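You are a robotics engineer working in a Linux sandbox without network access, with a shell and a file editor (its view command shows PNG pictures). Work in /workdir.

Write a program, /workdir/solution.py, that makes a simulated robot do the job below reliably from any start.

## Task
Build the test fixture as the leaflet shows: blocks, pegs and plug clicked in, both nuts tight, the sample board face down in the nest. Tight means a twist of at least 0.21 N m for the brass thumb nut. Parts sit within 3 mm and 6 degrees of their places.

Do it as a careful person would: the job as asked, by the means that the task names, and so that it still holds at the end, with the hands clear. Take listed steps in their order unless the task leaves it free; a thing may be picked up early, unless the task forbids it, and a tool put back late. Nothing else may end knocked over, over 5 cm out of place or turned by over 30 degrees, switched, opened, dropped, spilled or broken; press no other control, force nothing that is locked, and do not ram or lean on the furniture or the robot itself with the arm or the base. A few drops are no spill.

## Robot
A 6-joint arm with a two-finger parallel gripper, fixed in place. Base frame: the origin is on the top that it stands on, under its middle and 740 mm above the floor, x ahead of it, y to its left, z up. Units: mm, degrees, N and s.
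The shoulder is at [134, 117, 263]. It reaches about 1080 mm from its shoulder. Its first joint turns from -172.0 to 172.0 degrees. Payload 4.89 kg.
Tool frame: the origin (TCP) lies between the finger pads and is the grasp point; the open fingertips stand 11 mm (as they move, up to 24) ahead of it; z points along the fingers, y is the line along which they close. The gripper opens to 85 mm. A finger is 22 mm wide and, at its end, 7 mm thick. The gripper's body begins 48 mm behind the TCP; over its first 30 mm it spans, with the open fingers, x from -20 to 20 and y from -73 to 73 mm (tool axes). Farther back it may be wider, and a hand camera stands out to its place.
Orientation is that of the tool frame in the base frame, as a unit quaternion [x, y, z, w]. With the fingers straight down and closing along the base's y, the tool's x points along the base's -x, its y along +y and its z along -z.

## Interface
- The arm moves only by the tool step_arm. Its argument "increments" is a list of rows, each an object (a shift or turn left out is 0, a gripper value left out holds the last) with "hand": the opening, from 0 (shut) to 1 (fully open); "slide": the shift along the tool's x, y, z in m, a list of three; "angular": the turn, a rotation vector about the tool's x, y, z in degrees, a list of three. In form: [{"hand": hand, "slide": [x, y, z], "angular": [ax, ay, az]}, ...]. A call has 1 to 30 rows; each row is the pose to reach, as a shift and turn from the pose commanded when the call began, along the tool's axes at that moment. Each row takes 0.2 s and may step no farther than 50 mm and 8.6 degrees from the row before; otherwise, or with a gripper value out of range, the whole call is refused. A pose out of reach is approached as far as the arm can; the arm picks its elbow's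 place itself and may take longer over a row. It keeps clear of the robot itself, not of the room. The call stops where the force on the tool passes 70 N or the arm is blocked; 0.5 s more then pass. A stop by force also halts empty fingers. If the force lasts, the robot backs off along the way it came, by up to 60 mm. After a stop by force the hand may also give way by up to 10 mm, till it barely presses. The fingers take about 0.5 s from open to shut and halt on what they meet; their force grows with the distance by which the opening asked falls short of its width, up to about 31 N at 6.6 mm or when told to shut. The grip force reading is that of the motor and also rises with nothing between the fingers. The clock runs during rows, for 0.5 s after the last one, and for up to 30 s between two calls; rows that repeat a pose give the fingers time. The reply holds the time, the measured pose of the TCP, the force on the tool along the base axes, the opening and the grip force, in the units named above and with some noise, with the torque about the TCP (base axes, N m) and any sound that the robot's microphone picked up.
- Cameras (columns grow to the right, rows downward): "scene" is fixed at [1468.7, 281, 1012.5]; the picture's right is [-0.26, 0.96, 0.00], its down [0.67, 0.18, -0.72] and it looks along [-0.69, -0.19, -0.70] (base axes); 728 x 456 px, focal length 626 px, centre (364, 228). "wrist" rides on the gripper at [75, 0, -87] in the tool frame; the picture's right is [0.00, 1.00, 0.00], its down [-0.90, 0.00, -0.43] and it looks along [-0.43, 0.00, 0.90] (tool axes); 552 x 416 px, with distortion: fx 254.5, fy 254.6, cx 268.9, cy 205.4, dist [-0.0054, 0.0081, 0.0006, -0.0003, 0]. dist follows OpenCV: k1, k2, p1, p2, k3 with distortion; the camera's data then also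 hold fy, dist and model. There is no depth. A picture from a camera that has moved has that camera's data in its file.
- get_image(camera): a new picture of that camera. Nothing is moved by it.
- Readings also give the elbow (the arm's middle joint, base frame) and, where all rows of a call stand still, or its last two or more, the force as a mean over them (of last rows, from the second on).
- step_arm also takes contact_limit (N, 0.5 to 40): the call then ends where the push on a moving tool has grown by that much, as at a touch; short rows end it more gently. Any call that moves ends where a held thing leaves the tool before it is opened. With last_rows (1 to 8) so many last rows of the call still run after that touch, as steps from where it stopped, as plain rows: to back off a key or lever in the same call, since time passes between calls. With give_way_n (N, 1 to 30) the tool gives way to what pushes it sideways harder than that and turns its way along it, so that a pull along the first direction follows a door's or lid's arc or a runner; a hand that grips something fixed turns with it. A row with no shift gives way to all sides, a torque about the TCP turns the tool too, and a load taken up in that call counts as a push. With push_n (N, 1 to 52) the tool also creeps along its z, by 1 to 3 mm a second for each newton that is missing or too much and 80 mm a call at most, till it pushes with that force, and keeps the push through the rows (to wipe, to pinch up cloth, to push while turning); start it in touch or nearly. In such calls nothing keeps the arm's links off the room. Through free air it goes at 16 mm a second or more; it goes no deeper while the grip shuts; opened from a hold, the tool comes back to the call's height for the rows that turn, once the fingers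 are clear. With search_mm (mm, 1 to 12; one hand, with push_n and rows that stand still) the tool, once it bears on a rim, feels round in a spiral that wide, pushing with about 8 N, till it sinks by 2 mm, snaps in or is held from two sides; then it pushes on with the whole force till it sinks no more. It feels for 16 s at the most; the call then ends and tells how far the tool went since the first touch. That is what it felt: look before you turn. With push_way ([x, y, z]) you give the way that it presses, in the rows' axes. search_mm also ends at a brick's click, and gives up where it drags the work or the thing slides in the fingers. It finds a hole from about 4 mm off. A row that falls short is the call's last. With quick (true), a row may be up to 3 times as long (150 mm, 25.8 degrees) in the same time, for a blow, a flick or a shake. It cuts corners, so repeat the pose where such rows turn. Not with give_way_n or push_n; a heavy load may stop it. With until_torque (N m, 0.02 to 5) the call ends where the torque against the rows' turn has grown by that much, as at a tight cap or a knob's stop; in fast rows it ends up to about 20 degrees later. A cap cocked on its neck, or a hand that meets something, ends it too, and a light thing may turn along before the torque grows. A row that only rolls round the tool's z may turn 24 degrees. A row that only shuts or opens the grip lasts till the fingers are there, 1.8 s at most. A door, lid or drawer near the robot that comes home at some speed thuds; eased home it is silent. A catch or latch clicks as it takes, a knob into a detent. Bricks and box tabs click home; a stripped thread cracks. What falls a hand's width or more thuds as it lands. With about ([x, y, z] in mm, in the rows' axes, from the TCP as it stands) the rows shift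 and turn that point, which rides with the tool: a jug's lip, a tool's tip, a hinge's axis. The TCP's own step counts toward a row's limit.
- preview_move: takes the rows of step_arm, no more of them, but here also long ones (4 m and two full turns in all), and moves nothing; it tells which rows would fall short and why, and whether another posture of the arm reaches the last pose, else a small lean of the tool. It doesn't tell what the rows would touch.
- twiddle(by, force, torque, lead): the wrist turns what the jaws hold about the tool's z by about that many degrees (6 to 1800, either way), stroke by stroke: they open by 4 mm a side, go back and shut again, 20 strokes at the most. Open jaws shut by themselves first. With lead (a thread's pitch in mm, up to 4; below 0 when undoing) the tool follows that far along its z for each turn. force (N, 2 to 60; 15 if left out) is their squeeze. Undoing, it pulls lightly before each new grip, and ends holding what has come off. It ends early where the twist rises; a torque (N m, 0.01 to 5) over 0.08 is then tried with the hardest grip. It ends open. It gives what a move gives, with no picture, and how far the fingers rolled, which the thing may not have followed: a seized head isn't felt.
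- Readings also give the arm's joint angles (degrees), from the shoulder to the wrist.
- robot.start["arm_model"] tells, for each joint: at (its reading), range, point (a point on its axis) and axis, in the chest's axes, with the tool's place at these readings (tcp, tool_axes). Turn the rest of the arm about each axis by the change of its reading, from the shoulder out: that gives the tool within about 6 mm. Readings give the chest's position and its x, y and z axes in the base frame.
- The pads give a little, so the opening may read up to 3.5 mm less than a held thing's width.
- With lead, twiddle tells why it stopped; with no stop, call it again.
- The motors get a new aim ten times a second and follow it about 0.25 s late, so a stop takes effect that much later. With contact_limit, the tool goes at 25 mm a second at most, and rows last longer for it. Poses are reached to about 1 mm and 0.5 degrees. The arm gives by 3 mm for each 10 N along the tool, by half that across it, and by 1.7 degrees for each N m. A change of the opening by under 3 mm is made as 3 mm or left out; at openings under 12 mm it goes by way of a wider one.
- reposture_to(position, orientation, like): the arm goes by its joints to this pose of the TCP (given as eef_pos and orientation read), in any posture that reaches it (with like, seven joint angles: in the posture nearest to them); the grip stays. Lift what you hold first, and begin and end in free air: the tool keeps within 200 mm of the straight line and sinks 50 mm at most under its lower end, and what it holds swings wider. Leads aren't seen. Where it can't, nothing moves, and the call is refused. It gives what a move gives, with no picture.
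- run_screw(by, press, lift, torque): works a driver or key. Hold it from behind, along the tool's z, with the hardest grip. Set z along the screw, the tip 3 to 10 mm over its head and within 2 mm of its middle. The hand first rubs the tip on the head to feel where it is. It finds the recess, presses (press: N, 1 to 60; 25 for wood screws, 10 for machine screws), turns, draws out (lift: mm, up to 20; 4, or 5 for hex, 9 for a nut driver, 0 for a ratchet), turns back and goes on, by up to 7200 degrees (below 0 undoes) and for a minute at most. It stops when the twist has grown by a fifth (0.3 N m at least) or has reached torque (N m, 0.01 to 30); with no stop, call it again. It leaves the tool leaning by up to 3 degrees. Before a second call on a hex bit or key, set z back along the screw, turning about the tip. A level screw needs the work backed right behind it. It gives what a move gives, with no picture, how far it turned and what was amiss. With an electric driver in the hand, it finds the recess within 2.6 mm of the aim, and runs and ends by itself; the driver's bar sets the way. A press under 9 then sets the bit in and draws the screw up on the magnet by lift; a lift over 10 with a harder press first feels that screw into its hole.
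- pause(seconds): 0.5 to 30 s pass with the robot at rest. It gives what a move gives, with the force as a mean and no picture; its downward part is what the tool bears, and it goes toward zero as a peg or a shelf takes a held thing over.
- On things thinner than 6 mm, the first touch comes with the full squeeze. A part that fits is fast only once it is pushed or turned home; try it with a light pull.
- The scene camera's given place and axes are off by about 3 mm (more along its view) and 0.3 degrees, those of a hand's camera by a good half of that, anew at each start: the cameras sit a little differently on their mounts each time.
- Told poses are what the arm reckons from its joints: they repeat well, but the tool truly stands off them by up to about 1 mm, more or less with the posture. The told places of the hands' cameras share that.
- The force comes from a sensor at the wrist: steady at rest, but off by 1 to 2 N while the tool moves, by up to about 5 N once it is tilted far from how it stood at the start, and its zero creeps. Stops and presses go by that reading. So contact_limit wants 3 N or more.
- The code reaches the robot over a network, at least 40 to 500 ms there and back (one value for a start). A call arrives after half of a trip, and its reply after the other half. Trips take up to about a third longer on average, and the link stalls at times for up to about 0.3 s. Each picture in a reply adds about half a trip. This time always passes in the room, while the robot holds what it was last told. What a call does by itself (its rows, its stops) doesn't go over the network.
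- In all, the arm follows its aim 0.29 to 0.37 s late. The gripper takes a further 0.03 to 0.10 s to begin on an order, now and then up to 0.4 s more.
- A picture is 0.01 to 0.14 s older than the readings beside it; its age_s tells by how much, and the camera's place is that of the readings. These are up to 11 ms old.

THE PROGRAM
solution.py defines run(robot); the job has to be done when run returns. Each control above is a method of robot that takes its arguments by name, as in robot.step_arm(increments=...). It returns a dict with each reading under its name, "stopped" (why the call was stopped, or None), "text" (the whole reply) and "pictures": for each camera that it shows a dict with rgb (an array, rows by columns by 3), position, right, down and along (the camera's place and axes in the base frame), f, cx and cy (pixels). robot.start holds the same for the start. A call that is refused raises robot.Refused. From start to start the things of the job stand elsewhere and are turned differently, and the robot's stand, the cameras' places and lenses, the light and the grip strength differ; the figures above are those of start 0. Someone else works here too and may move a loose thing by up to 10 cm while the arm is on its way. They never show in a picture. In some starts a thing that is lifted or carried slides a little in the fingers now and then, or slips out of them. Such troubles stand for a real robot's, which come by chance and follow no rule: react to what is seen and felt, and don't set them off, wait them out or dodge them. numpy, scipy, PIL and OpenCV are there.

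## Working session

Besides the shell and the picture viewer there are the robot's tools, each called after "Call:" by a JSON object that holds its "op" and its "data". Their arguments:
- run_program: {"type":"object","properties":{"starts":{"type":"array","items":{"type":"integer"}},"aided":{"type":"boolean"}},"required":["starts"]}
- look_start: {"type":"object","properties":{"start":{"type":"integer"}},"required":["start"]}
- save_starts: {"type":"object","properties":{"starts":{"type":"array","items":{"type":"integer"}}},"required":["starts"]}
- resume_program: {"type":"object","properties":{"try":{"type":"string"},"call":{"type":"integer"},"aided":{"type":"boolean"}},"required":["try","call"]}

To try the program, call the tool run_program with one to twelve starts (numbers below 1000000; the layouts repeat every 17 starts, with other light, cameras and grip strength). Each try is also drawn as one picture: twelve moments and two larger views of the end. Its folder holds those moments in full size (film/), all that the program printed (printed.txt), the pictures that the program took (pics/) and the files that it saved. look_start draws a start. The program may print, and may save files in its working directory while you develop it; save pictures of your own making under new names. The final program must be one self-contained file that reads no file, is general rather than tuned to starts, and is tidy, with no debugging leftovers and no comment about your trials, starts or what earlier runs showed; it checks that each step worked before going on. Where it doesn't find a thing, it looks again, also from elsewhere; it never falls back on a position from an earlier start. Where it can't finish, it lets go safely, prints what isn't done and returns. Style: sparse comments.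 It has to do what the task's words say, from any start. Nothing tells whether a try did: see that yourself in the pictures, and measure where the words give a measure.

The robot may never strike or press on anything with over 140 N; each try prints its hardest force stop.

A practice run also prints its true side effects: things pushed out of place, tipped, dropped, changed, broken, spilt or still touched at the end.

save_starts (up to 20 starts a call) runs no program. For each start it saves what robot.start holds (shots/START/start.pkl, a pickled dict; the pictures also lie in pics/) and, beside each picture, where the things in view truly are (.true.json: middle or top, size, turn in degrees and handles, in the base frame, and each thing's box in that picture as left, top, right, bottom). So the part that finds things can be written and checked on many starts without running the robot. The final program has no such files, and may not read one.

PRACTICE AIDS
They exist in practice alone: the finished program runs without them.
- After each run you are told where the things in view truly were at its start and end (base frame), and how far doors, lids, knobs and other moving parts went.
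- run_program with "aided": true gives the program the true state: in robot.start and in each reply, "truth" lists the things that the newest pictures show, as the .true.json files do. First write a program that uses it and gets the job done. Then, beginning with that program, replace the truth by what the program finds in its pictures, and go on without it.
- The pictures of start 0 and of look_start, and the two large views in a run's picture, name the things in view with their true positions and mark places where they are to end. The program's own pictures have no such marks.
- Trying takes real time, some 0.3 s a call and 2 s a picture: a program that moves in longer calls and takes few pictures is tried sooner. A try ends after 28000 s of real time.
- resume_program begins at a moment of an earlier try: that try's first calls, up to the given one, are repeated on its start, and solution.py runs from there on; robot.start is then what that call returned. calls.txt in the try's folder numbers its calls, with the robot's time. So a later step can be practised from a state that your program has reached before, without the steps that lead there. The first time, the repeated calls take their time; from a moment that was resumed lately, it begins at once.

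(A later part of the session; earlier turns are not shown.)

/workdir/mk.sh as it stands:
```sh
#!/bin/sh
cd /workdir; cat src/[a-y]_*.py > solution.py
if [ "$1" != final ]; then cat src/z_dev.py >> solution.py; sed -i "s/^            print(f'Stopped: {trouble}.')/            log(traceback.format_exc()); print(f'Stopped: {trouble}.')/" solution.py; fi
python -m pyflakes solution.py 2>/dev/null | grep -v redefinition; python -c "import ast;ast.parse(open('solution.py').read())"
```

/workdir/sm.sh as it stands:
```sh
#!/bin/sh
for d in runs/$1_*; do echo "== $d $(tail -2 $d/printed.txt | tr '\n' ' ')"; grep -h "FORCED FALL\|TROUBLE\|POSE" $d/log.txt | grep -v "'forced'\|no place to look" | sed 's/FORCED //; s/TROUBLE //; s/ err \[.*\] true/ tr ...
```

Call:
{"op": "run_program", "data": {"starts": [236,237,238,239,240,241,242,243,244,245,246,247]}}

```text
start 236: the program ran to its end; ended at 911 s after 369 calls; force stops 0; side effects: none; picture: runs/056_start236/film.png
truly, at the start (base frame, mm): nest plate middle [640.0, 324.0, 16.0], turned 44.0 degrees; green spring middle [636.0, 89.0, 19.0], turned 45.0 degrees; green spring middle [664.0, 118.0, 19.0], turned 45.0 degrees; green spring middle [693.0, 146.0, 19.0], turned 45.0 degrees; green spring middle [721.0, 174.0, 19.0], turned 45.0 degrees; sample board middle [238.0, -26.0, 19.0], turned -78.0 degrees; red probe block middle [320.0, -201.0, 23.0], turned 42.0 degrees; yellow probe block middle [376.0, -149.0, 23.0], turned 42.0 degrees; blue probe block middle [264.0, -252.0, 23.0], turned 42.0 degrees; coil coupler middle [292.0, -226.0, 19.0], turned 42.0 degrees; brass thumb nut middle [790.0, 171.0, 21.0], turned 45.0 degrees; brass thumb nut middle [755.0, 207.0, 21.0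], turned 45.0 degrees; white guide peg middle [671.0, 54.0, 18.0], turned 45.0 degrees; white guide peg middle [699.0, 82.0, 18.0], turned 45.0 degrees; white guide peg middle [728.0, 110.0, 18.0], turned 45.0 degrees; white guide peg middle [756.0, 138.0, 18.0], turned 45.0 degrees
truly, at the end (base frame, mm): nest plate middle [452.0, 70.0, 72.0], turned 45.0 degrees; green spring middle [361.0, 49.0, 45.0], turned 45.0 degrees; green spring middle [474.0, 162.0, 45.0], turned 45.0 degrees; sample board middle [453.0, 70.0, 71.0], turned 135.0 degrees; yellow probe block middle [444.0, 62.0, 43.0], turned 45.0 degrees; brass thumb nut middle [431.0, -21.0, 73.0], turned 22.0 degrees; brass thumb nut middle [474.0, 163.0, 73.0], turned 21.0 degrees; white guide peg middle [406.0, 74.0, 71.0], turned 45.0 degrees; white guide peg middle [456.0, 24.0, 71.0], turned -135.0 degrees; white guide peg middle [460.0, 105.0, 71.0], turned 135.0 degrees; white guide peg middle [498.0, 66.0, 71.0], turned 135.0 degrees; coding plug middle [540.0, 158.0, 47.0], turned 45.0 degrees; leaflet middle [337.0, 298.0, 133.0], turned 41.0 degrees
The fixture is built.

start 237: the program ran to its end; ended at 1103 s after 416 calls; force stops 0; side effects: none; picture: runs/056_start237/film.png
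truly, at the start (base frame, mm): nest plate middle [668.0, 325.0, 16.0], turned 61.0 degrees; green spring middle [666.0, 113.0, 19.0], turned 46.0 degrees; green spring middle [694.0, 141.0, 19.0], turned 46.0 degrees; green spring middle [722.0, 170.0, 19.0], turned 46.0 degrees; green spring middle [749.0, 199.0, 19.0], turned 46.0 degrees; sample board middle [278.0, -53.0, 19.0], turned -39.0 degrees; red probe block middle [390.0, -195.0, 23.0], turned 39.0 degrees; yellow probe block middle [449.0, -148.0, 23.0], turned 39.0 degrees; blue probe block middle [331.0, -243.0, 23.0], turned 39.0 degrees; coil coupler middle [360.0, -219.0, 19.0], turned 39.0 degrees; brass thumb nut middle [818.0, 199.0, 21.0], turned 46.0 degrees; brass thumb nut middle [782.0, 233.0, 21.0], turned 46.0 degrees; white guide peg middle [703.0, 78.0, 18.0], turned 46.0 degrees; white guide peg middle [730.0, 107.0, 18.0], turned 46.0 degrees; white guide peg middle [758.0, 136.0, 18.0], turned 46.0 degrees; white guide peg middle [785.0, 165.0, 18.0], turned 46.0 degrees
truly, at the end (base frame, mm): nest plate middle [453.0, 71.0, 72.0], turned 45.0 degrees; green spring middle [431.0, -21.0, 45.0], turned 45.0 degrees; green spring middle [361.0, 50.0, 45.0], turned 45.0 degrees; green spring middle [544.0, 92.0, 45.0], turned 30.0 degrees; green spring middle [474.0, 163.0, 45.0], turned 45.0 degrees; sample board middle [453.0, 71.0, 71.0], turned 135.0 degrees; brass thumb nut middle [431.0, -21.0, 73.0], turned 20.0 degrees; brass thumb nut middle [474.0, 163.0, 73.0], turned 20.0 degrees; white guide peg middle [406.0, 75.0, 71.0], turned -45.0 degrees; white guide peg middle [457.0, 24.0, 71.0], turned -135.0 degrees; white guide peg middle [461.0, 105.0, 71.0], turned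 -45.0 degrees; white guide peg middle [499.0, 67.0, 71.0], turned 45.0 degrees; coding plug middle [540.0, 158.0, 47.0], turned 45.0 degrees; leaflet middle [234.0, 302.0, 133.0], turned 33.0 degrees
The fixture is built.

start 238: the program ran to its end; ended at 976 s after 407 calls; force stops 0; side effects: none; picture: runs/056_start238/film.png
truly, at the start (base frame, mm): nest plate middle [645.0, 337.0, 16.0], turned 25.0 degrees; green spring middle [683.0, 158.0, 19.0], turned 41.0 degrees; green spring middle [713.0, 184.0, 19.0], turned 41.0 degrees; green spring middle [743.0, 210.0, 19.0], turned 41.0 degrees; green spring middle [774.0, 236.0, 19.0], turned 41.0 degrees; sample board middle [284.0, -3.0, 19.0], turned -61.0 degrees; red probe block middle [318.0, -185.0, 23.0], turned 43.0 degrees; yellow probe block middle [374.0, -134.0, 23.0], turned 43.0 degrees; blue probe block middle [262.0, -236.0, 23.0], turned 43.0 degrees; coil coupler middle [290.0, -211.0, 19.0], turned 43.0 degrees; brass thumb nut middle [842.0, 229.0, 21.0], turned 41.0 degrees; brass thumb nut middle [810.0, 267.0, 21.0], turned 41.0 degrees; white guide peg middle [715.0, 120.0, 18.0], turned 41.0 degrees; white guide peg middle [745.0, 146.0, 18.0], turned 41.0 degrees; white guide peg middle [776.0, 172.0, 18.0], turned 41.0 degrees; white guide peg middle [806.0, 198.0, 18.0], turned 41.0 degrees
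truly, at the end (base frame, mm): nest plate middle [453.0, 71.0, 72.0], turned 45.0 degrees; sample board middle [454.0, 71.0, 71.0], turned 135.0 degrees; blue probe block middle [456.0, 74.0, 43.0], turned 45.0 degrees; brass thumb nut middle [431.0, -21.0, 73.0], turned 20.0 degrees; brass thumb nut middle [474.0, 163.0, 73.0], turned 19.0 degrees; white guide peg middle [407.0, 75.0, 71.0], turned -45.0 degrees; white guide peg middle [457.0, 24.0, 71.0], turned -135.0 degrees; white guide peg middle [461.0, 105.0, 71.0], turned -45.0 degrees; white guide peg middle [499.0, 67.0, 71.0], turned 45.0 degrees; coding plug middle [540.0, 158.0, 47.0], turned 45.0 degrees; sample rest middle [284.0, -3.0, 7.0], turned 29.0 degrees; leaflet middle [306.0, 357.0, 133.0], turned 39.0 degrees; probe block holder middle [318.0, -185.0, 7.0], turned 43.0 degrees; spring holder middle [763.0, 194.0, 7.0], turned 41.0 degrees
The fixture is built.

start 239: the program ran to its end; ended at 879 s after 342 calls; force stops 0; side effects: none; picture: runs/056_start239/film.png
truly, at the start (base frame, mm): nest plate middle [286.0, -156.0, 16.0], turned 87.0 degrees; green spring middle [441.0, -330.0, 19.0], turned 92.0 degrees; green spring middle [440.0, -290.0, 19.0], turned 92.0 degrees; green spring middle [439.0, -250.0, 19.0], turned 92.0 degrees; green spring middle [438.0, -210.0, 19.0], turned 92.0 degrees; sample board middle [262.0, -733.0, 19.0], turned 4.0 degrees; red probe block middle [390.0, -760.0, 23.0], turned 113.0 degrees; yellow probe block middle [360.0, -690.0, 23.0], turned 113.0 degrees; blue probe block middle [420.0, -830.0, 23.0], turned 113.0 degrees; coil coupler middle [405.0, -795.0, 19.0], turned 113.0 degrees; brass thumb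 nut middle [486.0, -161.0, 21.0], turned 92.0 degrees; brass thumb nut middle [436.0, -163.0, 21.0], turned 92.0 degrees; white guide peg middle [491.0, -328.0, 18.0], turned 92.0 degrees; white guide peg middle [490.0, -288.0, 18.0], turned 92.0 degrees; white guide peg middle [489.0, -248.0, 18.0], turned 92.0 degrees; white guide peg middle [488.0, -208.0, 18.0], turned 92.0 degrees
truly, at the end (base frame, mm): nest plate middle [320.0, -480.0, 72.0], turned 90.0 degrees; green spring middle [371.0, -400.0, 45.0], turned 90.0 degrees; green spring middle [271.0, -400.0, 45.0], turned 90.0 degrees; sample board middle [319.0, -480.0, 71.0], turned -180.0 degrees; brass thumb nut middle [370.0, -560.0, 73.0], turned 5.0 degrees; brass thumb nut middle [270.0, -400.0, 73.0], turned 64.0 degrees; white guide peg middle [284.0, -510.0, 71.0], turned 0.0 degrees; white guide peg middle [356.0, -510.0, 71.0], turned -90.0 degrees; white guide peg middle [301.0, -450.0, 71.0], turned 0.0 degrees; white guide peg middle [356.0, -450.0, 71.0], turned 90.0 degrees; coding plug middle [320.0, -356.0, 47.0], turned 90.0 degrees; leaflet middle [86.0, -538.0, 133.0], turned 97.0 degrees; sample rest middle [262.0, -733.0, 7.0], turned 94.0 degrees; spring holder middle [464.0, -244.0, 7.0], turned 92.0 degrees; probe block holder middle [390.0, -760.0, 7.0], turned 113.0 degrees
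The fixture is built.

start 240: the program ran to its end; ended at 1057 s after 403 calls; force stops 0; side effects: none; picture: runs/056_start240/film.png
truly, at the start (base frame, mm): nest plate middle [622.0, 418.0, 16.0], turned 53.0 degrees; green spring middle [710.0, 179.0, 19.0], turned 63.0 degrees; green spring middle [728.0, 215.0, 19.0], turned 63.0 degrees; green spring middle [746.0, 251.0, 19.0], turned 63.0 degrees; green spring middle [764.0, 286.0, 19.0], turned 63.0 degrees; sample board middle [205.0, -106.0, 19.0], turned -22.0 degrees; red probe block middle [302.0, -199.0, 23.0], turned 64.0 degrees; yellow probe block middle [335.0, -131.0, 23.0], turned 64.0 degrees; blue probe block middle [269.0, -268.0, 23.0], turned 64.0 degrees; coil coupler middle [286.0, -234.0, 19.0], turned 64.0 degrees; brass thumb nut middle [830.0, 306.0, 21.0], turned 63.0 degrees; brass thumb nut middle [785.0, 328.0, 21.0], turned 63.0 degrees; white guide peg middle [754.0, 157.0, 18.0], turned 63.0 degrees; white guide peg middle [772.0, 192.0, 18.0], turned 63.0 degrees; white guide peg middle [790.0, 228.0, 18.0], turned 63.0 degrees; white guide peg middle [808.0, 264.0, 18.0], turned 63.0 degrees
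truly, at the end (base frame, mm): nest plate middle [452.0, 70.0, 72.0], turned 45.0 degrees; green spring middle [361.0, 50.0, 45.0], turned 45.0 degrees; green spring middle [474.0, 162.0, 45.0], turned 45.0 degrees; sample board middle [453.0, 70.0, 71.0], turned 135.0 degrees; yellow probe block middle [444.0, 62.0, 43.0], turned 45.0 degrees; brass thumb nut middle [431.0, -21.0, 73.0], turned -7.0 degrees; brass thumb nut middle [474.0, 163.0, 73.0], turned 17.0 degrees; white guide peg middle [406.0, 75.0, 71.0], turned 44.0 degrees; white guide peg middle [456.0, 24.0, 71.0], turned -45.0 degrees; white guide peg middle [460.0, 105.0, 71.0], turned 45.0 degrees; white guide peg middle [499.0, 66.0, 71.0], turned 45.0 degrees; coding plug middle [540.0, 158.0, 47.0], turned 45.0 degrees; leaflet middle [284.0, 307.0, 133.0], turned 61.0 degrees
The fixture is built.

start 241: the program ran to its end; ended at 999 s after 435 calls; force stops 0; side effects: none; picture: runs/056_start241/film.png
truly, at the start (base frame, mm): nest plate middle [621.0, 417.0, 16.0], turned 65.0 degrees; green spring middle [715.0, 164.0, 19.0], turned 61.0 degrees; green spring middle [734.0, 199.0, 19.0], turned 61.0 degrees; green spring middle [754.0, 234.0, 19.0], turned 61.0 degrees; green spring middle [773.0, 269.0, 19.0], turned 61.0 degrees; sample board middle [271.0, -117.0, 19.0], turned -23.0 degrees; red probe block middle [363.0, -210.0, 23.0], turned 46.0 degrees; yellow probe block middle [416.0, -156.0, 23.0], turned 46.0 degrees; blue probe block middle [310.0, -265.0, 23.0], turned 46.0 degrees; coil coupler middle [337.0, -238.0, 19.0], turned 46.0 degrees; brass thumb nut middle [840.0, 285.0, 21.0], turned 61.0 degrees; brass thumb nut middle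 [796.0, 310.0, 21.0], turned 61.0 degrees; white guide peg middle [758.0, 140.0, 18.0], turned 61.0 degrees; white guide peg middle [778.0, 175.0, 18.0], turned 61.0 degrees; white guide peg middle [797.0, 210.0, 18.0], turned 61.0 degrees; white guide peg middle [817.0, 244.0, 18.0], turned 61.0 degrees
truly, at the end (base frame, mm): nest plate middle [452.0, 71.0, 72.0], turned 45.0 degrees; green spring middle [361.0, 50.0, 45.0], turned 47.0 degrees; green spring middle [474.0, 163.0, 45.0], turned 51.0 degrees; sample board middle [453.0, 71.0, 71.0], turned 135.0 degrees; brass thumb nut middle [431.0, -21.0, 73.0], turned 22.0 degrees; brass thumb nut middle [474.0, 163.0, 73.0], turned 20.0 degrees; white guide peg middle [406.0, 75.0, 71.0], turned -45.0 degrees; white guide peg middle [456.0, 25.0, 71.0], turned -135.0 degrees; white guide peg middle [461.0, 105.0, 71.0], turned 135.0 degrees; white guide peg middle [499.0, 67.0, 71.0], turned 45.0 degrees; coding plug middle [540.0, 159.0, 47.0], turned 45.0 degrees; leaflet middle [280.0, 320.0, 133.0], turned 46.0 degrees
The fixture is built.

start 242: the program ran to its end; ended at 984 s after 394 calls; force stops 0; side effects: none; picture: runs/056_start242/film.png
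truly, at the start (base frame, mm): nest plate middle [668.0, 387.0, 16.0], turned 20.0 degrees; green spring middle [734.0, 172.0, 19.0], turned 46.0 degrees; green spring middle [761.0, 201.0, 19.0], turned 46.0 degrees; green spring middle [789.0, 230.0, 19.0], turned 46.0 degrees; green spring middle [817.0, 259.0, 19.0], turned 46.0 degrees; sample board middle [253.0, -132.0, 19.0], turned -77.0 degrees; red probe block middle [353.0, -232.0, 23.0], turned 34.0 degrees; yellow probe block middle [416.0, -190.0, 23.0], turned 34.0 degrees; blue probe block middle [290.0, -275.0, 23.0], turned 34.0 degrees; coil coupler middle [322.0, -254.0, 19.0], turned 34.0 degrees; brass thumb nut middle [885.0, 258.0, 21.0], turned 46.0 degrees; brass thumb nut middle [849.0, 292.0, 21.0], turned 46.0 degrees; white guide peg middle [770.0, 137.0, 18.0], turned 46.0 degrees; white guide peg middle [798.0, 166.0, 18.0], turned 46.0 degrees; white guide peg middle [825.0, 195.0, 18.0], turned 46.0 degrees; white guide peg middle [853.0, 224.0, 18.0], turned 46.0 degrees
truly, at the end (base frame, mm): nest plate middle [452.0, 70.0, 72.0], turned 45.0 degrees; green spring middle [361.0, 49.0, 45.0], turned 45.0 degrees; green spring middle [545.0, 92.0, 45.0], turned 45.0 degrees; green spring middle [474.0, 162.0, 45.0], turned 45.0 degrees; sample board middle [453.0, 71.0, 71.0], turned 134.0 degrees; brass thumb nut middle [431.0, -21.0, 73.0], turned 18.0 degrees; brass thumb nut middle [474.0, 163.0, 73.0], turned 21.0 degrees; white guide peg middle [406.0, 75.0, 71.0], turned 45.0 degrees; white guide peg middle [457.0, 24.0, 71.0], turned -135.0 degrees; white guide peg middle [460.0, 105.0, 71.0], turned 135.0 degrees; white guide peg middle [499.0, 66.0, 71.0],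 turned 135.0 degrees; coding plug middle [540.0, 159.0, 47.0], turned 45.0 degrees; leaflet middle [259.0, 270.0, 133.0], turned 64.0 degrees
The fixture is built.

start 243: the program ran to its end; ended at 917 s after 394 calls; force stops 0; side effects: none; picture: runs/056_start243/film.png
truly, at the start (base frame, mm): nest plate middle [654.0, 379.0, 16.0], turned 73.0 degrees; green spring middle [662.0, 114.0, 19.0], turned 43.0 degrees; green spring middle [691.0, 141.0, 19.0], turned 43.0 degrees; green spring middle [720.0, 169.0, 19.0], turned 43.0 degrees; green spring middle [749.0, 196.0, 19.0], turned 43.0 degrees; sample board middle [227.0, -99.0, 19.0], turned -40.0 degrees; red probe block middle [437.0, -157.0, 23.0], turned 39.0 degrees; yellow probe block middle [496.0, -109.0, 23.0], turned 39.0 degrees; blue probe block middle [378.0, -205.0, 23.0], turned 39.0 degrees; coil coupler middle [407.0, -181.0, 19.0], turned 39.0 degrees; brass thumb nut middle [818.0, 191.0, 21.0], turned 43.0 degrees; brass thumb nut middle [784.0, 228.0, 21.0], turned 43.0 degrees; white guide peg middle [696.0, 77.0, 18.0], turned 43.0 degrees; white guide peg middle [725.0, 105.0, 18.0], turned 43.0 degrees; white guide peg middle [754.0, 132.0, 18.0], turned 43.0 degrees; white guide peg middle [783.0, 159.0, 18.0], turned 43.0 degrees
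truly, at the end (base frame, mm): nest plate middle [452.0, 70.0, 72.0], turned 45.0 degrees; green spring middle [361.0, 50.0, 45.0], turned 46.0 degrees; green spring middle [545.0, 92.0, 45.0], turned 45.0 degrees; green spring middle [473.0, 163.0, 45.0], turned 45.0 degrees; sample board middle [453.0, 71.0, 71.0], turned 135.0 degrees; brass thumb nut middle [431.0, -21.0, 73.0], turned 17.0 degrees; brass thumb nut middle [474.0, 163.0, 73.0], turned 14.0 degrees; white guide peg middle [406.0, 74.0, 71.0], turned -45.0 degrees; white guide peg middle [457.0, 23.0, 71.0], turned -135.0 degrees; white guide peg middle [460.0, 104.0, 71.0], turned 135.0 degrees; white guide peg middle [499.0, 66.0, 71.0], turned -45.0 degrees; coding plug middle [540.0, 158.0, 47.0], turned 45.0 degrees; leaflet middle [249.0, 261.0, 133.0], turned 65.0 degrees
The fixture is built.

start 244: the program ran to its end; ended at 1008 s after 384 calls; force stops 0; side effects: none; picture: runs/056_start244/film.png
truly, at the start (base frame, mm): nest plate middle [681.0, 356.0, 16.0], turned 49.0 degrees; green spring middle [717.0, 222.0, 19.0], turned 46.0 degrees; green spring middle [745.0, 251.0, 19.0], turned 46.0 degrees; green spring middle [772.0, 280.0, 19.0], turned 46.0 degrees; green spring middle [800.0, 309.0, 19.0], turned 46.0 degrees; sample board middle [293.0, -42.0, 19.0], turned -57.0 degrees; red probe block middle [401.0, -138.0, 23.0], turned 34.0 degrees; yellow probe block middle [464.0, -96.0, 23.0], turned 34.0 degrees; blue probe block middle [339.0, -181.0, 23.0], turned 34.0 degrees; coil coupler middle [370.0, -159.0, 19.0], turned 34.0 degrees; brass thumb nut middle [868.0, 308.0, 21.0], turned 46.0 degrees; brass thumb nut middle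 [832.0, 343.0, 21.0], turned 46.0 degrees; white guide peg middle [753.0, 187.0, 18.0], turned 46.0 degrees; white guide peg middle [781.0, 216.0, 18.0], turned 46.0 degrees; white guide peg middle [808.0, 245.0, 18.0], turned 46.0 degrees; white guide peg middle [836.0, 274.0, 18.0], turned 46.0 degrees
truly, at the end (base frame, mm): nest plate middle [452.0, 70.0, 72.0], turned 45.0 degrees; green spring middle [361.0, 50.0, 45.0], turned 46.0 degrees; green spring middle [474.0, 163.0, 45.0], turned 49.0 degrees; sample board middle [453.0, 71.0, 71.0], turned 134.0 degrees; brass thumb nut middle [431.0, -21.0, 73.0], turned 20.0 degrees; brass thumb nut middle [474.0, 163.0, 73.0], turned 18.0 degrees; white guide peg middle [406.0, 75.0, 71.0], turned 45.0 degrees; white guide peg middle [456.0, 24.0, 71.0], turned -135.0 degrees; white guide peg middle [461.0, 105.0, 71.0], turned 45.0 degrees; white guide peg middle [499.0, 66.0, 71.0], turned 45.0 degrees; coding plug middle [540.0, 158.0, 47.0], turned 45.0 degrees; leaflet middle [290.0, 237.0, 133.0], turned 55.0 degrees
The fixture is built.

start 245: the program ran to its end; ended at 934 s after 387 calls; force stops 0; side effects: none; picture: runs/056_start245/film.png
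truly, at the start (base frame, mm): nest plate middle [605.0, 309.0, 16.0], turned 24.0 degrees; green spring middle [701.0, 197.0, 19.0], turned 43.0 degrees; green spring middle [730.0, 224.0, 19.0], turned 43.0 degrees; green spring middle [759.0, 252.0, 19.0], turned 43.0 degrees; green spring middle [789.0, 279.0, 19.0], turned 43.0 degrees; sample board middle [288.0, -7.0, 19.0], turned -54.0 degrees; red probe block middle [370.0, -177.0, 23.0], turned 46.0 degrees; yellow probe block middle [424.0, -123.0, 23.0], turned 46.0 degrees; blue probe block middle [317.0, -231.0, 23.0], turned 46.0 degrees; coil coupler middle [344.0, -204.0, 19.0], turned 46.0 degrees; brass thumb nut middle [857.0, 275.0, 21.0], turned 43.0 degrees; brass thumb nut middle [823.0, 311.0, 21.0], turned 43.0 degrees; white guide peg middle [735.0, 161.0, 18.0], turned 43.0 degrees; white guide peg middle [764.0, 188.0, 18.0], turned 43.0 degrees; white guide peg middle [794.0, 215.0, 18.0], turned 43.0 degrees; white guide peg middle [823.0, 243.0, 18.0], turned 43.0 degrees
truly, at the end (base frame, mm): nest plate middle [453.0, 70.0, 72.0], turned 45.0 degrees; green spring middle [432.0, -21.0, 45.0], turned 45.0 degrees; green spring middle [361.0, 49.0, 45.0], turned 45.0 degrees; green spring middle [545.0, 92.0, 45.0], turned 45.0 degrees; green spring middle [474.0, 162.0, 45.0], turned 45.0 degrees; sample board middle [453.0, 71.0, 71.0], turned 135.0 degrees; brass thumb nut middle [431.0, -21.0, 73.0], turned 22.0 degrees; brass thumb nut middle [474.0, 163.0, 73.0], turned 18.0 degrees; white guide peg middle [407.0, 74.0, 71.0], turned -45.0 degrees; white guide peg middle [457.0, 24.0, 71.0], turned -135.0 degrees; white guide peg middle [461.0, 105.0, 71.0], turned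 -45.0 degrees; white guide peg middle [499.0, 66.0, 71.0], turned 45.0 degrees; coding plug middle [540.0, 158.0, 47.0], turned 45.0 degrees; leaflet middle [305.0, 287.0, 133.0], turned 44.0 degrees
The fixture is built.

start 246: the program ran to its end; ended at 1208 s after 443 calls; force stops 0; side effects: none; picture: runs/056_start246/film.png
truly, at the start (base frame, mm): nest plate middle [259.0, -206.0, 16.0], turned 99.0 degrees; green spring middle [425.0, -308.0, 19.0], turned 94.0 degrees; green spring middle [423.0, -268.0, 19.0], turned 94.0 degrees; green spring middle [420.0, -229.0, 19.0], turned 94.0 degrees; green spring middle [417.0, -189.0, 19.0], turned 94.0 degrees; sample board middle [157.0, -648.0, 19.0], turned -7.0 degrees; red probe block middle [367.0, -779.0, 23.0], turned 90.0 degrees; yellow probe block middle [367.0, -703.0, 23.0], turned 90.0 degrees; blue probe block middle [367.0, -855.0, 23.0], turned 90.0 degrees; coil coupler middle [367.0, -817.0, 19.0], turned 90.0 degrees; brass thumb nut middle [463.0, -138.0, 21.0], turned 94.0 degrees; brass thumb nut middle [414.0, -142.0, 21.0], turned 94.0 degrees; white guide peg middle [475.0, -305.0, 18.0], turned 94.0 degrees; white guide peg middle [473.0, -265.0, 18.0], turned 94.0 degrees; white guide peg middle [470.0, -225.0, 18.0], turned 94.0 degrees; white guide peg middle [467.0, -185.0, 18.0], turned 94.0 degrees
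truly, at the end (base frame, mm): nest plate middle [320.0, -481.0, 72.0], turned 90.0 degrees; green spring middle [370.0, -400.0, 45.0], turned 79.0 degrees; sample board middle [320.0, -481.0, 71.0], turned 180.0 degrees; brass thumb nut middle [370.0, -560.0, 73.0], turned 69.0 degrees; brass thumb nut middle [270.0, -400.0, 73.0], turned 62.0 degrees; white guide peg middle [284.0, -510.0, 71.0], turned 90.0 degrees; white guide peg middle [356.0, -511.0, 71.0], turned -90.0 degrees; white guide peg middle [302.0, -450.0, 71.0], turned -180.0 degrees; white guide peg middle [356.0, -451.0, 71.0], turned 0.0 degrees; coding plug middle [320.0, -356.0, 47.0], turned 90.0 degrees; sample rest middle [157.0, -648.0, 7.0], turned 83.0 degrees; leaflet middle [4.0, -494.0, 133.0], turned 88.0 degrees; spring holder middle [444.0, -222.0, 7.0], turned 94.0 degrees; probe block holder middle [367.0, -779.0, 7.0], turned 90.0 degrees
The fixture is built.

start 247: the program ran to its end; ended at 917 s after 359 calls; force stops 0; side effects: none; picture: runs/056_start247/film.png
truly, at the start (base frame, mm): nest plate middle [622.0, 386.0, 16.0], turned 30.0 degrees; green spring middle [673.0, 225.0, 19.0], turned 40.0 degrees; green spring middle [703.0, 251.0, 19.0], turned 40.0 degrees; green spring middle [734.0, 276.0, 19.0], turned 40.0 degrees; green spring middle [765.0, 302.0, 19.0], turned 40.0 degrees; sample board middle [274.0, -43.0, 19.0], turned -21.0 degrees; red probe block middle [300.0, -223.0, 23.0], turned 66.0 degrees; yellow probe block middle [331.0, -154.0, 23.0], turned 66.0 degrees; blue probe block middle [269.0, -293.0, 23.0], turned 66.0 degrees; coil coupler middle [285.0, -258.0, 19.0], turned 66.0 degrees; brass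 thumb nut middle [833.0, 293.0, 21.0], turned 40.0 degrees; brass thumb nut middle [801.0, 332.0, 21.0], turned 40.0 degrees; white guide peg middle [705.0, 187.0, 18.0], turned 40.0 degrees; white guide peg middle [735.0, 212.0, 18.0], turned 40.0 degrees; white guide peg middle [766.0, 238.0, 18.0], turned 40.0 degrees; white guide peg middle [797.0, 263.0, 18.0], turned 40.0 degrees
truly, at the end (base frame, mm): nest plate middle [452.0, 70.0, 72.0], turned 45.0 degrees; green spring middle [361.0, 49.0, 45.0], turned 44.0 degrees; green spring middle [474.0, 162.0, 45.0], turned 41.0 degrees; sample board middle [453.0, 70.0, 71.0], turned 135.0 degrees; brass thumb nut middle [431.0, -21.0, 73.0], turned 19.0 degrees; brass thumb nut middle [474.0, 163.0, 73.0], turned 18.0 degrees; white guide peg middle [406.0, 74.0, 71.0], turned 45.0 degrees; white guide peg middle [456.0, 24.0, 71.0], turned -134.0 degrees; white guide peg middle [460.0, 105.0, 71.0], turned 135.0 degrees; white guide peg middle [499.0, 66.0, 71.0], turned 135.0 degrees; coding plug middle [540.0, 158.0, 47.0], turned 45.0 degrees; leaflet middle [280.0, 237.0, 133.0], turned 55.0 degrees
The fixture is built.
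```

```bash
cd /workdir; ./sm.sh 056 110; grep -h "FORCED nothing" runs/056_*/log.txt | awk '{printf "%s/%s ", $4, $6}'; echo; grep -h "heard" runs/056_*/log.txt | grep -o "heard[^;]*" | sort | uniq -c | sort -rn | head -20
```

```text
== runs/056_start236 The fixture is built. 

== runs/056_start237 The fixture is built. 

== runs/056_start238 The fixture is built. 

== runs/056_start239 The fixture is built. 

== runs/056_start240 The fixture is built. 
Lost ('it left the fingers',) travel<carry<click_in|POSE peg 3 q1.80 [735. 118.   7.] tilt 90 None|Cramped ('no room to take the peg 2',) plan<fetch<regrasp|Cramped ('no room to take the peg 2',) plan<fetch<regrasp|Cramped ('no room to take the peg 2',) plan<fetch<regrasp|POSE peg 3 q1.98 [628. 259.  12.] tilt 0 None|
== runs/056_start241 The fixture is built. 

== runs/056_start242 The fixture is built. 

== runs/056_start243 The fixture is built. 

== runs/056_start244 The fixture is built. 
Lost ('it left the fingers',) flip_board|POSE board 3 q1.67 [498.  21.  39.] tilt 0 None|
== runs/056_start245 The fixture is built. 

== runs/056_start246 The fixture is built. 
Lost ('it left the fingers',) travel<carry<set_down<flip_board|POSE board 3 q1.85 [ 208. -644.    5.] tilt 0 None|Cramped ('no room to take the board',) plan<fetch<flip_board|Cramped ('no room to take the board',) plan<fetch<regrasp|Cramped ('no room to take the board',) plan<fetch<regrasp|Cramped ('no room to take the board',) plan<fetch<regrasp|Cramped ('no room to take the board',) plan<fetch<regrasp|Cramped ('no room to take the board',) regrasp|POSE board 3 q1.77 [ 247. -677.    5.] tilt 0 None|
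== runs/056_start247 The fixture is built. 

2304/0.41 2209/0.40 2306/0.26 2324/0.11 2307/0.23 2315/0.03 2210/0.41 2207/0.42 2242/0.39 2213/0.47 2313/0.16 2309/0.15 2304/0.24 2210/0.37 2216/0.39 2302/0.24 2244/0.40 2181/0.49 2184/0.41 2302/0.29 2304/0.26 2303/0.29 2187/0.38 2210/0.37 
    108 heard: snap
```

View /workdir/runs/056_start246/film.png

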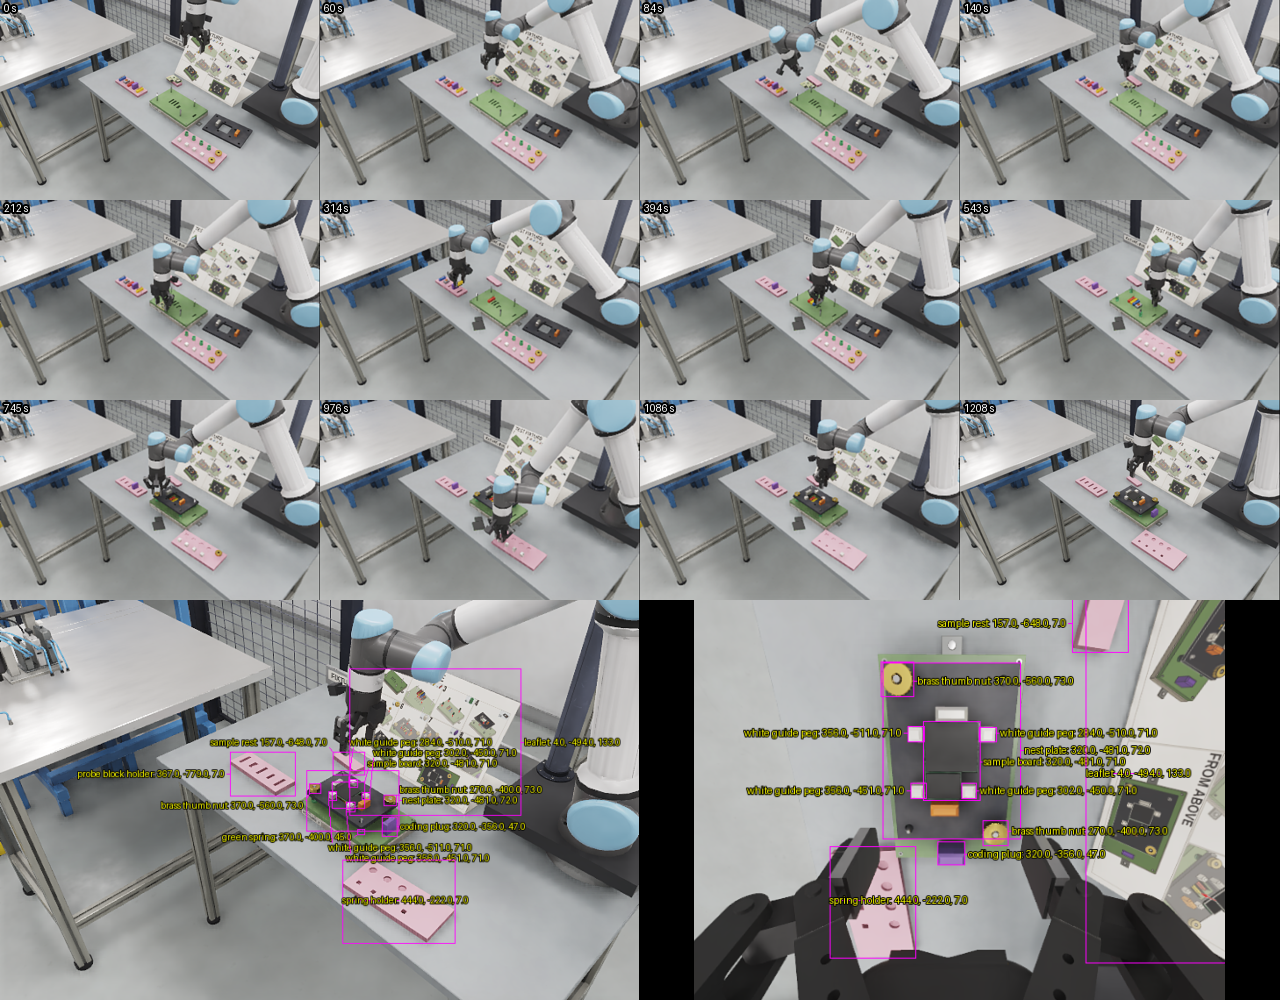

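```bash
cd /workdir; ./mk.sh final; cp solution.py final_056.py; awk 'length>120' solution.py | wc -l; wc -l solution.py; ./mk.sh; tail -1 runs/043_start103/solution.py >> solution.py; tail -1 solution.py
```

```text
0
1909 solution.py
FALL = {'peg': 0.2, 'spring': 0.2, 'nut': 0.25, 'red': .2, 'yellow': .2, 'blue': .2, 'coupler': .2, 'plug': .25, 'board': 0.2}
```

Call:
{"op": "run_program", "data": {"starts": [123,126,127,130,133,134,135,136], "aided": true}}

```text
start 123: the program ran to its end; ended at 1353 s after 481 calls; force stops 0; side effects: none; picture: runs/057_start123/film.png
truly, at the start (base frame, mm): nest plate middle [668.0, 387.0, 16.0], turned 20.0 degrees; green spring middle [734.0, 172.0, 19.0], turned 46.0 degrees; green spring middle [761.0, 201.0, 19.0], turned 46.0 degrees; green spring middle [789.0, 230.0, 19.0], turned 46.0 degrees; green spring middle [817.0, 259.0, 19.0], turned 46.0 degrees; sample board middle [253.0, -132.0, 19.0], turned -77.0 degrees; red probe block middle [353.0, -232.0, 23.0], turned 34.0 degrees; yellow probe block middle [416.0, -190.0, 23.0], turned 34.0 degrees; blue probe block middle [290.0, -275.0, 23.0], turned 34.0 degrees; coil coupler middle [322.0, -254.0, 19.0], turned 34.0 degrees; brass thumb nut middle [885.0, 258.0, 21.0], turned 46.0 degrees; brass thumb nut middle [849.0, 293.0, 21.0], turned 46.0 degrees; white guide peg middle [770.0, 137.0, 18.0], turned 46.0 degrees; white guide peg middle [798.0, 166.0, 18.0], turned 46.0 degrees; white guide peg middle [825.0, 195.0, 18.0], turned 46.0 degrees; white guide peg middle [853.0, 224.0, 18.0], turned 46.0 degrees
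truly, at the end (base frame, mm): nest plate middle [452.0, 70.0, 72.0], turned 45.0 degrees; green spring middle [361.0, 49.0, 45.0], turned 45.0 degrees; green spring middle [474.0, 162.0, 45.0], turned 45.0 degrees; sample board middle [553.0, -12.0, 5.0], turned 164.0 degrees; red probe block middle [432.0, 50.0, 43.0], turned 45.0 degrees; yellow probe block middle [444.0, 62.0, 43.0], turned 45.0 degrees; blue probe block middle [456.0, 74.0, 43.0], turned 45.0 degrees; brass thumb nut middle [431.0, -21.0, 73.0], turned -46.0 degrees; brass thumb nut middle [474.0, 163.0, 73.0], turned 17.0 degrees; white guide peg middle [454.0, 65.0, 63.0], turned -133.0 degrees; white guide peg middle [798.0, 166.0, 18.0], turned 46.0 degrees; white guide peg middle [825.0, 195.0, 18.0], turned 46.0 degrees; white guide peg middle [853.0, 224.0, 18.0], turned 46.0 degrees; coding plug middle [385.0, -211.0, 27.0], turned 34.0 degrees; leaflet middle [261.0, 269.0, 133.0], turned 63.0 degrees
Stopped: the peg 1 could not be fitted.
Not fitted: plug, peg 1, peg 2, peg 3, peg 4, board

start 126: the program ran to its end; ended at 1232 s after 531 calls; force stops 0; side effects: none; picture: runs/057_start126/film.png
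truly, at the start (base frame, mm): nest plate middle [605.0, 309.0, 16.0], turned 24.0 degrees; green spring middle [701.0, 197.0, 19.0], turned 43.0 degrees; green spring middle [730.0, 224.0, 19.0], turned 43.0 degrees; green spring middle [759.0, 252.0, 19.0], turned 43.0 degrees; green spring middle [789.0, 279.0, 19.0], turned 43.0 degrees; sample board middle [288.0, -7.0, 19.0], turned -54.0 degrees; red probe block middle [370.0, -177.0, 23.0], turned 46.0 degrees; yellow probe block middle [424.0, -123.0, 23.0], turned 46.0 degrees; blue probe block middle [317.0, -231.0, 23.0], turned 46.0 degrees; coil coupler middle [344.0, -204.0, 19.0], turned 46.0 degrees; brass thumb nut middle [857.0, 275.0, 21.0], turned 43.0 degrees; brass thumb nut middle [823.0, 311.0, 21.0], turned 43.0 degrees; white guide peg middle [735.0, 161.0, 18.0], turned 43.0 degrees; white guide peg middle [764.0, 188.0, 18.0], turned 43.0 degrees; white guide peg middle [794.0, 215.0, 18.0], turned 43.0 degrees; white guide peg middle [823.0, 243.0, 18.0], turned 43.0 degrees
truly, at the end (base frame, mm): nest plate middle [453.0, 71.0, 72.0], turned 45.0 degrees; green spring middle [361.0, 50.0, 45.0], turned 45.0 degrees; green spring middle [545.0, 92.0, 45.0], turned 45.0 degrees; green spring middle [473.0, 163.0, 45.0], turned 45.0 degrees; sample board middle [453.0, 71.0, 71.0], turned 135.0 degrees; brass thumb nut middle [431.0, -21.0, 73.0], turned 5.0 degrees; brass thumb nut middle [474.0, 163.0, 73.0], turned 21.0 degrees; white guide peg middle [407.0, 75.0, 71.0], turned -45.0 degrees; white guide peg middle [457.0, 25.0, 71.0], turned -135.0 degrees; white guide peg middle [461.0, 106.0, 71.0], turned 135.0 degrees; white guide peg middle [499.0, 67.0, 71.0], turned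 45.0 degrees; coding plug middle [540.0, 158.0, 47.0], turned 45.0 degrees; leaflet middle [305.0, 287.0, 133.0], turned 45.0 degrees
The fixture is built.

start 127: the program ran to its end; ended at 1154 s after 401 calls; force stops 0; side effects: none; picture: runs/057_start127/film.png
truly, at the start (base frame, mm): nest plate middle [259.0, -206.0, 16.0], turned 99.0 degrees; green spring middle [425.0, -308.0, 19.0], turned 94.0 degrees; green spring middle [423.0, -268.0, 19.0], turned 94.0 degrees; green spring middle [420.0, -229.0, 19.0], turned 94.0 degrees; green spring middle [417.0, -189.0, 19.0], turned 94.0 degrees; sample board middle [157.0, -648.0, 19.0], turned -7.0 degrees; red probe block middle [367.0, -779.0, 23.0], turned 90.0 degrees; yellow probe block middle [367.0, -703.0, 23.0], turned 90.0 degrees; blue probe block middle [367.0, -855.0, 23.0], turned 90.0 degrees; coil coupler middle [367.0, -817.0, 19.0], turned 90.0 degrees; brass thumb nut middle [463.0, -138.0, 21.0], turned 94.0 degrees; brass thumb nut middle [414.0, -142.0, 21.0], turned 94.0 degrees; white guide peg middle [475.0, -305.0, 18.0], turned 94.0 degrees; white guide peg middle [473.0, -265.0, 18.0], turned 94.0 degrees; white guide peg middle [470.0, -225.0, 18.0], turned 94.0 degrees; white guide peg middle [467.0, -185.0, 18.0], turned 94.0 degrees
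truly, at the end (base frame, mm): nest plate middle [259.0, -206.0, 16.0], turned 99.0 degrees; green spring middle [425.0, -308.0, 19.0], turned 94.0 degrees; green spring middle [423.0, -268.0, 19.0], turned 94.0 degrees; green spring middle [420.0, -229.0, 19.0], turned 94.0 degrees; green spring middle [417.0, -189.0, 19.0], turned 94.0 degrees; sample board middle [463.0, -458.0, 5.0], turned -31.0 degrees; red probe block middle [320.0, -509.0, 43.0], turned 91.0 degrees; yellow probe block middle [320.0, -492.0, 43.0], turned 91.0 degrees; blue probe block middle [461.0, -732.0, 6.0], turned 141.0 degrees; coil coupler middle [367.0, -817.0, 19.0], turned 90.0 degrees; brass thumb nut middle [463.0, -138.0, 21.0], turned 94.0 degrees; brass thumb nut middle [414.0, -142.0, 21.0], turned 94.0 degrees; white guide peg middle [475.0, -305.0, 18.0], turned 94.0 degrees; white guide peg middle [473.0, -265.0, 18.0], turned 94.0 degrees; white guide peg middle [470.0, -225.0, 18.0], turned 94.0 degrees; white guide peg middle [467.0, -185.0, 18.0], turned 94.0 degrees
Stopped: the blue could not be fitted.
Not fitted: blue, coupler, plug, spring 1, spring 2, spring 3, spring 4, peg 1, peg 2, peg 3, peg 4, nut 1, nut 2, plate, board

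start 130: the program ran to its end; ended at 1210 s after 441 calls; force stops 0; side effects: none; picture: runs/057_start130/film.png
truly, at the start (base frame, mm): nest plate middle [306.0, -174.0, 16.0], turned 97.0 degrees; green spring middle [436.0, -335.0, 19.0], turned 92.0 degrees; green spring middle [435.0, -295.0, 19.0], turned 92.0 degrees; green spring middle [433.0, -255.0, 19.0], turned 92.0 degrees; green spring middle [432.0, -215.0, 19.0], turned 92.0 degrees; sample board middle [240.0, -713.0, 19.0], turned 10.0 degrees; red probe block middle [367.0, -775.0, 23.0], turned 99.0 degrees; yellow probe block middle [355.0, -700.0, 23.0], turned 99.0 degrees; blue probe block middle [379.0, -850.0, 23.0], turned 99.0 degrees; coil coupler middle [373.0, -812.0, 19.0], turned 99.0 degrees; brass thumb nut middle [481.0, -166.0, 21.0], turned 92.0 degrees; brass thumb nut middle [431.0, -168.0, 21.0], turned 92.0 degrees; white guide peg middle [486.0, -333.0, 18.0], turned 92.0 degrees; white guide peg middle [485.0, -293.0, 18.0], turned 92.0 degrees; white guide peg middle [483.0, -253.0, 18.0], turned 92.0 degrees; white guide peg middle [482.0, -213.0, 18.0], turned 92.0 degrees
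truly, at the end (base frame, mm): nest plate middle [320.0, -480.0, 72.0], turned 90.0 degrees; green spring middle [370.0, -401.0, 45.0], turned 89.0 degrees; green spring middle [270.0, -400.0, 45.0], turned 89.0 degrees; sample board middle [464.0, -512.0, 5.0], turned -32.0 degrees; red probe block middle [320.0, -509.0, 43.0], turned 90.0 degrees; brass thumb nut middle [370.0, -560.0, 73.0], turned 65.0 degrees; brass thumb nut middle [270.0, -400.0, 73.0], turned 66.0 degrees; white guide peg middle [319.0, -237.0, 7.0], turned -45.0 degrees; white guide peg middle [485.0, -293.0, 18.0], turned 92.0 degrees; white guide peg middle [483.0, -253.0, 18.0], turned 92.0 degrees; white guide peg middle [482.0, -213.0, 18.0], turned 92.0 degrees; coding plug middle [361.0, -737.0, 27.0], turned 99.0 degrees; spring holder middle [458.0, -249.0, 7.0], turned 92.0 degrees
Stopped: the peg 1 could not be fitted.
Not fitted: plug, peg 1, peg 2, peg 3, peg 4, board

start 133: the program ran to its end; ended at 1533 s after 615 calls; force stops 0; side effects: fx guide3 on the floor; picture: runs/057_start133/film.png
truly, at the start (base frame, mm): nest plate middle [632.0, 394.0, 16.0], turned 60.0 degrees; green spring middle [650.0, 205.0, 19.0], turned 25.0 degrees; green spring middle [686.0, 222.0, 19.0], turned 25.0 degrees; green spring middle [723.0, 239.0, 19.0], turned 25.0 degrees; green spring middle [759.0, 256.0, 19.0], turned 25.0 degrees; sample board middle [251.0, -43.0, 19.0], turned -39.0 degrees; red probe block middle [331.0, -139.0, 23.0], turned 38.0 degrees; yellow probe block middle [391.0, -92.0, 23.0], turned 38.0 degrees; blue probe block middle [271.0, -186.0, 23.0], turned 38.0 degrees; coil coupler middle [301.0, -163.0, 19.0],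 turned 38.0 degrees; brass thumb nut middle [823.0, 231.0, 21.0], turned 25.0 degrees; brass thumb nut middle [801.0, 276.0, 21.0], turned 25.0 degrees; white guide peg middle [671.0, 160.0, 18.0], turned 25.0 degrees; white guide peg middle [707.0, 177.0, 18.0], turned 25.0 degrees; white guide peg middle [744.0, 194.0, 18.0], turned 25.0 degrees; white guide peg middle [780.0, 211.0, 18.0], turned 25.0 degrees
truly, at the end (base frame, mm): nest plate middle [452.0, 70.0, 72.0], turned 45.0 degrees; green spring middle [361.0, 49.0, 45.0], turned 54.0 degrees; green spring middle [474.0, 162.0, 45.0], turned 53.0 degrees; sample board middle [553.0, -16.0, 5.0], turned 164.0 degrees; red probe block middle [432.0, 50.0, 43.0], turned 45.0 degrees; yellow probe block middle [444.0, 62.0, 43.0], turned 45.0 degrees; blue probe block middle [456.0, 74.0, 43.0], turned 45.0 degrees; brass thumb nut middle [431.0, -21.0, 73.0], turned 17.0 degrees; brass thumb nut middle [474.0, 163.0, 73.0], turned -18.0 degrees; white guide peg middle [406.0, 74.0, 71.0], turned -45.0 degrees; white guide peg middle [457.0, 24.0, 71.0], turned -135.0 degrees; white guide peg middle [460.0, 105.0, 71.0], turned 45.0 degrees; white guide peg middle [544.0, -502.0, -733.0], turned 99.0 degrees; coding plug middle [361.0, -116.0, 27.0], turned 38.0 degrees; leaflet middle [292.0, 271.0, 133.0], turned 52.0 degrees
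Stopped: the peg 4 cannot be found.
Not fitted: plug, peg 4, board

start 134: the program ran to its end; ended at 1672 s after 640 calls; force stops 0; side effects: none; picture: runs/057_start134/film.png
truly, at the start (base frame, mm): nest plate middle [640.0, 324.0, 16.0], turned 44.0 degrees; green spring middle [636.0, 89.0, 19.0], turned 45.0 degrees; green spring middle [664.0, 118.0, 19.0], turned 45.0 degrees; green spring middle [693.0, 146.0, 19.0], turned 45.0 degrees; green spring middle [721.0, 174.0, 19.0], turned 45.0 degrees; sample board middle [238.0, -26.0, 19.0], turned -78.0 degrees; red probe block middle [320.0, -201.0, 23.0], turned 42.0 degrees; yellow probe block middle [376.0, -149.0, 23.0], turned 42.0 degrees; blue probe block middle [264.0, -252.0, 23.0], turned 42.0 degrees; coil coupler middle [292.0, -226.0, 19.0], turned 42.0 degrees; brass thumb nut middle [790.0, 171.0, 21.0], turned 45.0 degrees; brass thumb nut middle [755.0, 207.0, 21.0], turned 45.0 degrees; white guide peg middle [671.0, 54.0, 18.0], turned 45.0 degrees; white guide peg middle [699.0, 82.0, 18.0], turned 45.0 degrees; white guide peg middle [728.0, 110.0, 18.0], turned 45.0 degrees; white guide peg middle [756.0, 138.0, 18.0], turned 45.0 degrees
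truly, at the end (base frame, mm): nest plate middle [452.0, 71.0, 72.0], turned 45.0 degrees; green spring middle [432.0, -22.0, 45.0], turned 45.0 degrees; green spring middle [361.0, 49.0, 45.0], turned 54.0 degrees; green spring middle [545.0, 92.0, 45.0], turned 45.0 degrees; green spring middle [474.0, 162.0, 45.0], turned 45.0 degrees; sample board middle [452.0, 70.0, 71.0], turned 136.0 degrees; yellow probe block middle [444.0, 62.0, 43.0], turned 45.0 degrees; blue probe block middle [456.0, 74.0, 43.0], turned 45.0 degrees; brass thumb nut middle [431.0, -21.0, 73.0], turned 22.0 degrees; brass thumb nut middle [474.0, 163.0, 73.0], turned 133.0 degrees; white guide peg middle [406.0, 75.0, 71.0], turned -45.0 degrees; white guide peg middle [457.0, 24.0, 71.0], turned -135.0 degrees; white guide peg middle [460.0, 105.0, 71.0], turned 135.0 degrees; white guide peg middle [499.0, 66.0, 71.0], turned -45.0 degrees; coding plug middle [540.0, 158.0, 47.0], turned 45.0 degrees; leaflet middle [350.0, 283.0, 133.0], turned 44.0 degrees
The fixture is built.

start 135: the program ran to its end; ended at 2460 s after 860 calls; force stops 0; side effects: fx guide0 on the floor; picture: runs/057_start135/film.png
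truly, at the start (base frame, mm): nest plate middle [668.0, 325.0, 16.0], turned 61.0 degrees; green spring middle [666.0, 113.0, 19.0], turned 46.0 degrees; green spring middle [694.0, 141.0, 19.0], turned 46.0 degrees; green spring middle [722.0, 170.0, 19.0], turned 46.0 degrees; green spring middle [749.0, 199.0, 19.0], turned 46.0 degrees; sample board middle [278.0, -53.0, 19.0], turned -39.0 degrees; red probe block middle [390.0, -195.0, 23.0], turned 39.0 degrees; yellow probe block middle [449.0, -148.0, 23.0], turned 39.0 degrees; blue probe block middle [331.0, -243.0, 23.0], turned 39.0 degrees; coil coupler middle [360.0, -219.0, 19.0], turned 39.0 degrees; brass thumb nut middle [818.0, 199.0, 21.0], turned 46.0 degrees; brass thumb nut middle [782.0, 233.0, 21.0], turned 46.0 degrees; white guide peg middle [703.0, 78.0, 18.0], turned 46.0 degrees; white guide peg middle [730.0, 107.0, 18.0], turned 46.0 degrees; white guide peg middle [758.0, 136.0, 18.0], turned 46.0 degrees; white guide peg middle [785.0, 165.0, 18.0], turned 46.0 degrees
truly, at the end (base frame, mm): nest plate middle [452.0, 70.0, 72.0], turned 45.0 degrees; green spring middle [361.0, 49.0, 45.0], turned 71.0 degrees; green spring middle [474.0, 162.0, 45.0], turned 39.0 degrees; sample board middle [553.0, -12.0, 5.0], turned 165.0 degrees; red probe block middle [432.0, 50.0, 43.0], turned 45.0 degrees; yellow probe block middle [444.0, 62.0, 43.0], turned 45.0 degrees; blue probe block middle [456.0, 74.0, 43.0], turned 45.0 degrees; brass thumb nut middle [431.0, -21.0, 73.0], turned 36.0 degrees; brass thumb nut middle [474.0, 163.0, 73.0], turned -166.0 degrees; white guide peg middle [730.0, 107.0, 18.0], turned 46.0 degrees; white guide peg middle [758.0, 136.0, 18.0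], turned 46.0 degrees; white guide peg middle [785.0, 165.0, 18.0], turned 46.0 degrees; coding plug middle [420.0, -172.0, 27.0], turned 39.0 degrees; leaflet middle [227.0, 308.0, 133.0], turned 33.0 degrees
Stopped: the peg 1 cannot be found.
Not fitted: plug, peg 1, peg 2, peg 3, peg 4, board

start 136: the program ran to its end; ended at 1537 s after 548 calls; force stops 0; side effects: none; picture: runs/057_start136/film.png
truly, at the start (base frame, mm): nest plate middle [645.0, 337.0, 16.0], turned 25.0 degrees; green spring middle [683.0, 158.0, 19.0], turned 41.0 degrees; green spring middle [713.0, 184.0, 19.0], turned 41.0 degrees; green spring middle [743.0, 210.0, 19.0], turned 41.0 degrees; green spring middle [774.0, 236.0, 19.0], turned 41.0 degrees; sample board middle [284.0, -3.0, 19.0], turned -61.0 degrees; red probe block middle [318.0, -185.0, 23.0], turned 43.0 degrees; yellow probe block middle [374.0, -134.0, 23.0], turned 43.0 degrees; blue probe block middle [262.0, -236.0, 23.0], turned 43.0 degrees; coil coupler middle [290.0, -211.0, 19.0], turned 43.0 degrees; brass thumb nut middle [842.0, 229.0, 21.0], turned 41.0 degrees; brass thumb nut middle [810.0, 267.0, 21.0], turned 41.0 degrees; white guide peg middle [715.0, 120.0, 18.0], turned 41.0 degrees; white guide peg middle [745.0, 146.0, 18.0], turned 41.0 degrees; white guide peg middle [776.0, 172.0, 18.0], turned 41.0 degrees; white guide peg middle [806.0, 198.0, 18.0], turned 41.0 degrees
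truly, at the end (base frame, mm): nest plate middle [452.0, 70.0, 72.0], turned 45.0 degrees; sample board middle [453.0, 70.0, 71.0], turned 135.0 degrees; brass thumb nut middle [431.0, -21.0, 73.0], turned 20.0 degrees; brass thumb nut middle [474.0, 163.0, 73.0], turned -23.0 degrees; white guide peg middle [406.0, 74.0, 71.0], turned 45.0 degrees; white guide peg middle [457.0, 23.0, 71.0], turned 135.0 degrees; white guide peg middle [460.0, 105.0, 71.0], turned 135.0 degrees; white guide peg middle [499.0, 66.0, 71.0], turned 135.0 degrees; coding plug middle [540.0, 158.0, 47.0], turned 45.0 degrees; sample rest middle [284.0, -3.0, 7.0], turned 29.0 degrees; leaflet middle [306.0, 357.0, 133.0], turned 39.0 degrees; probe block holder middle [318.0, -185.0, 7.0], turned 42.0 degrees; spring holder middle [764.0, 194.0, 7.0], turned 41.0 degrees
The fixture is built.
```

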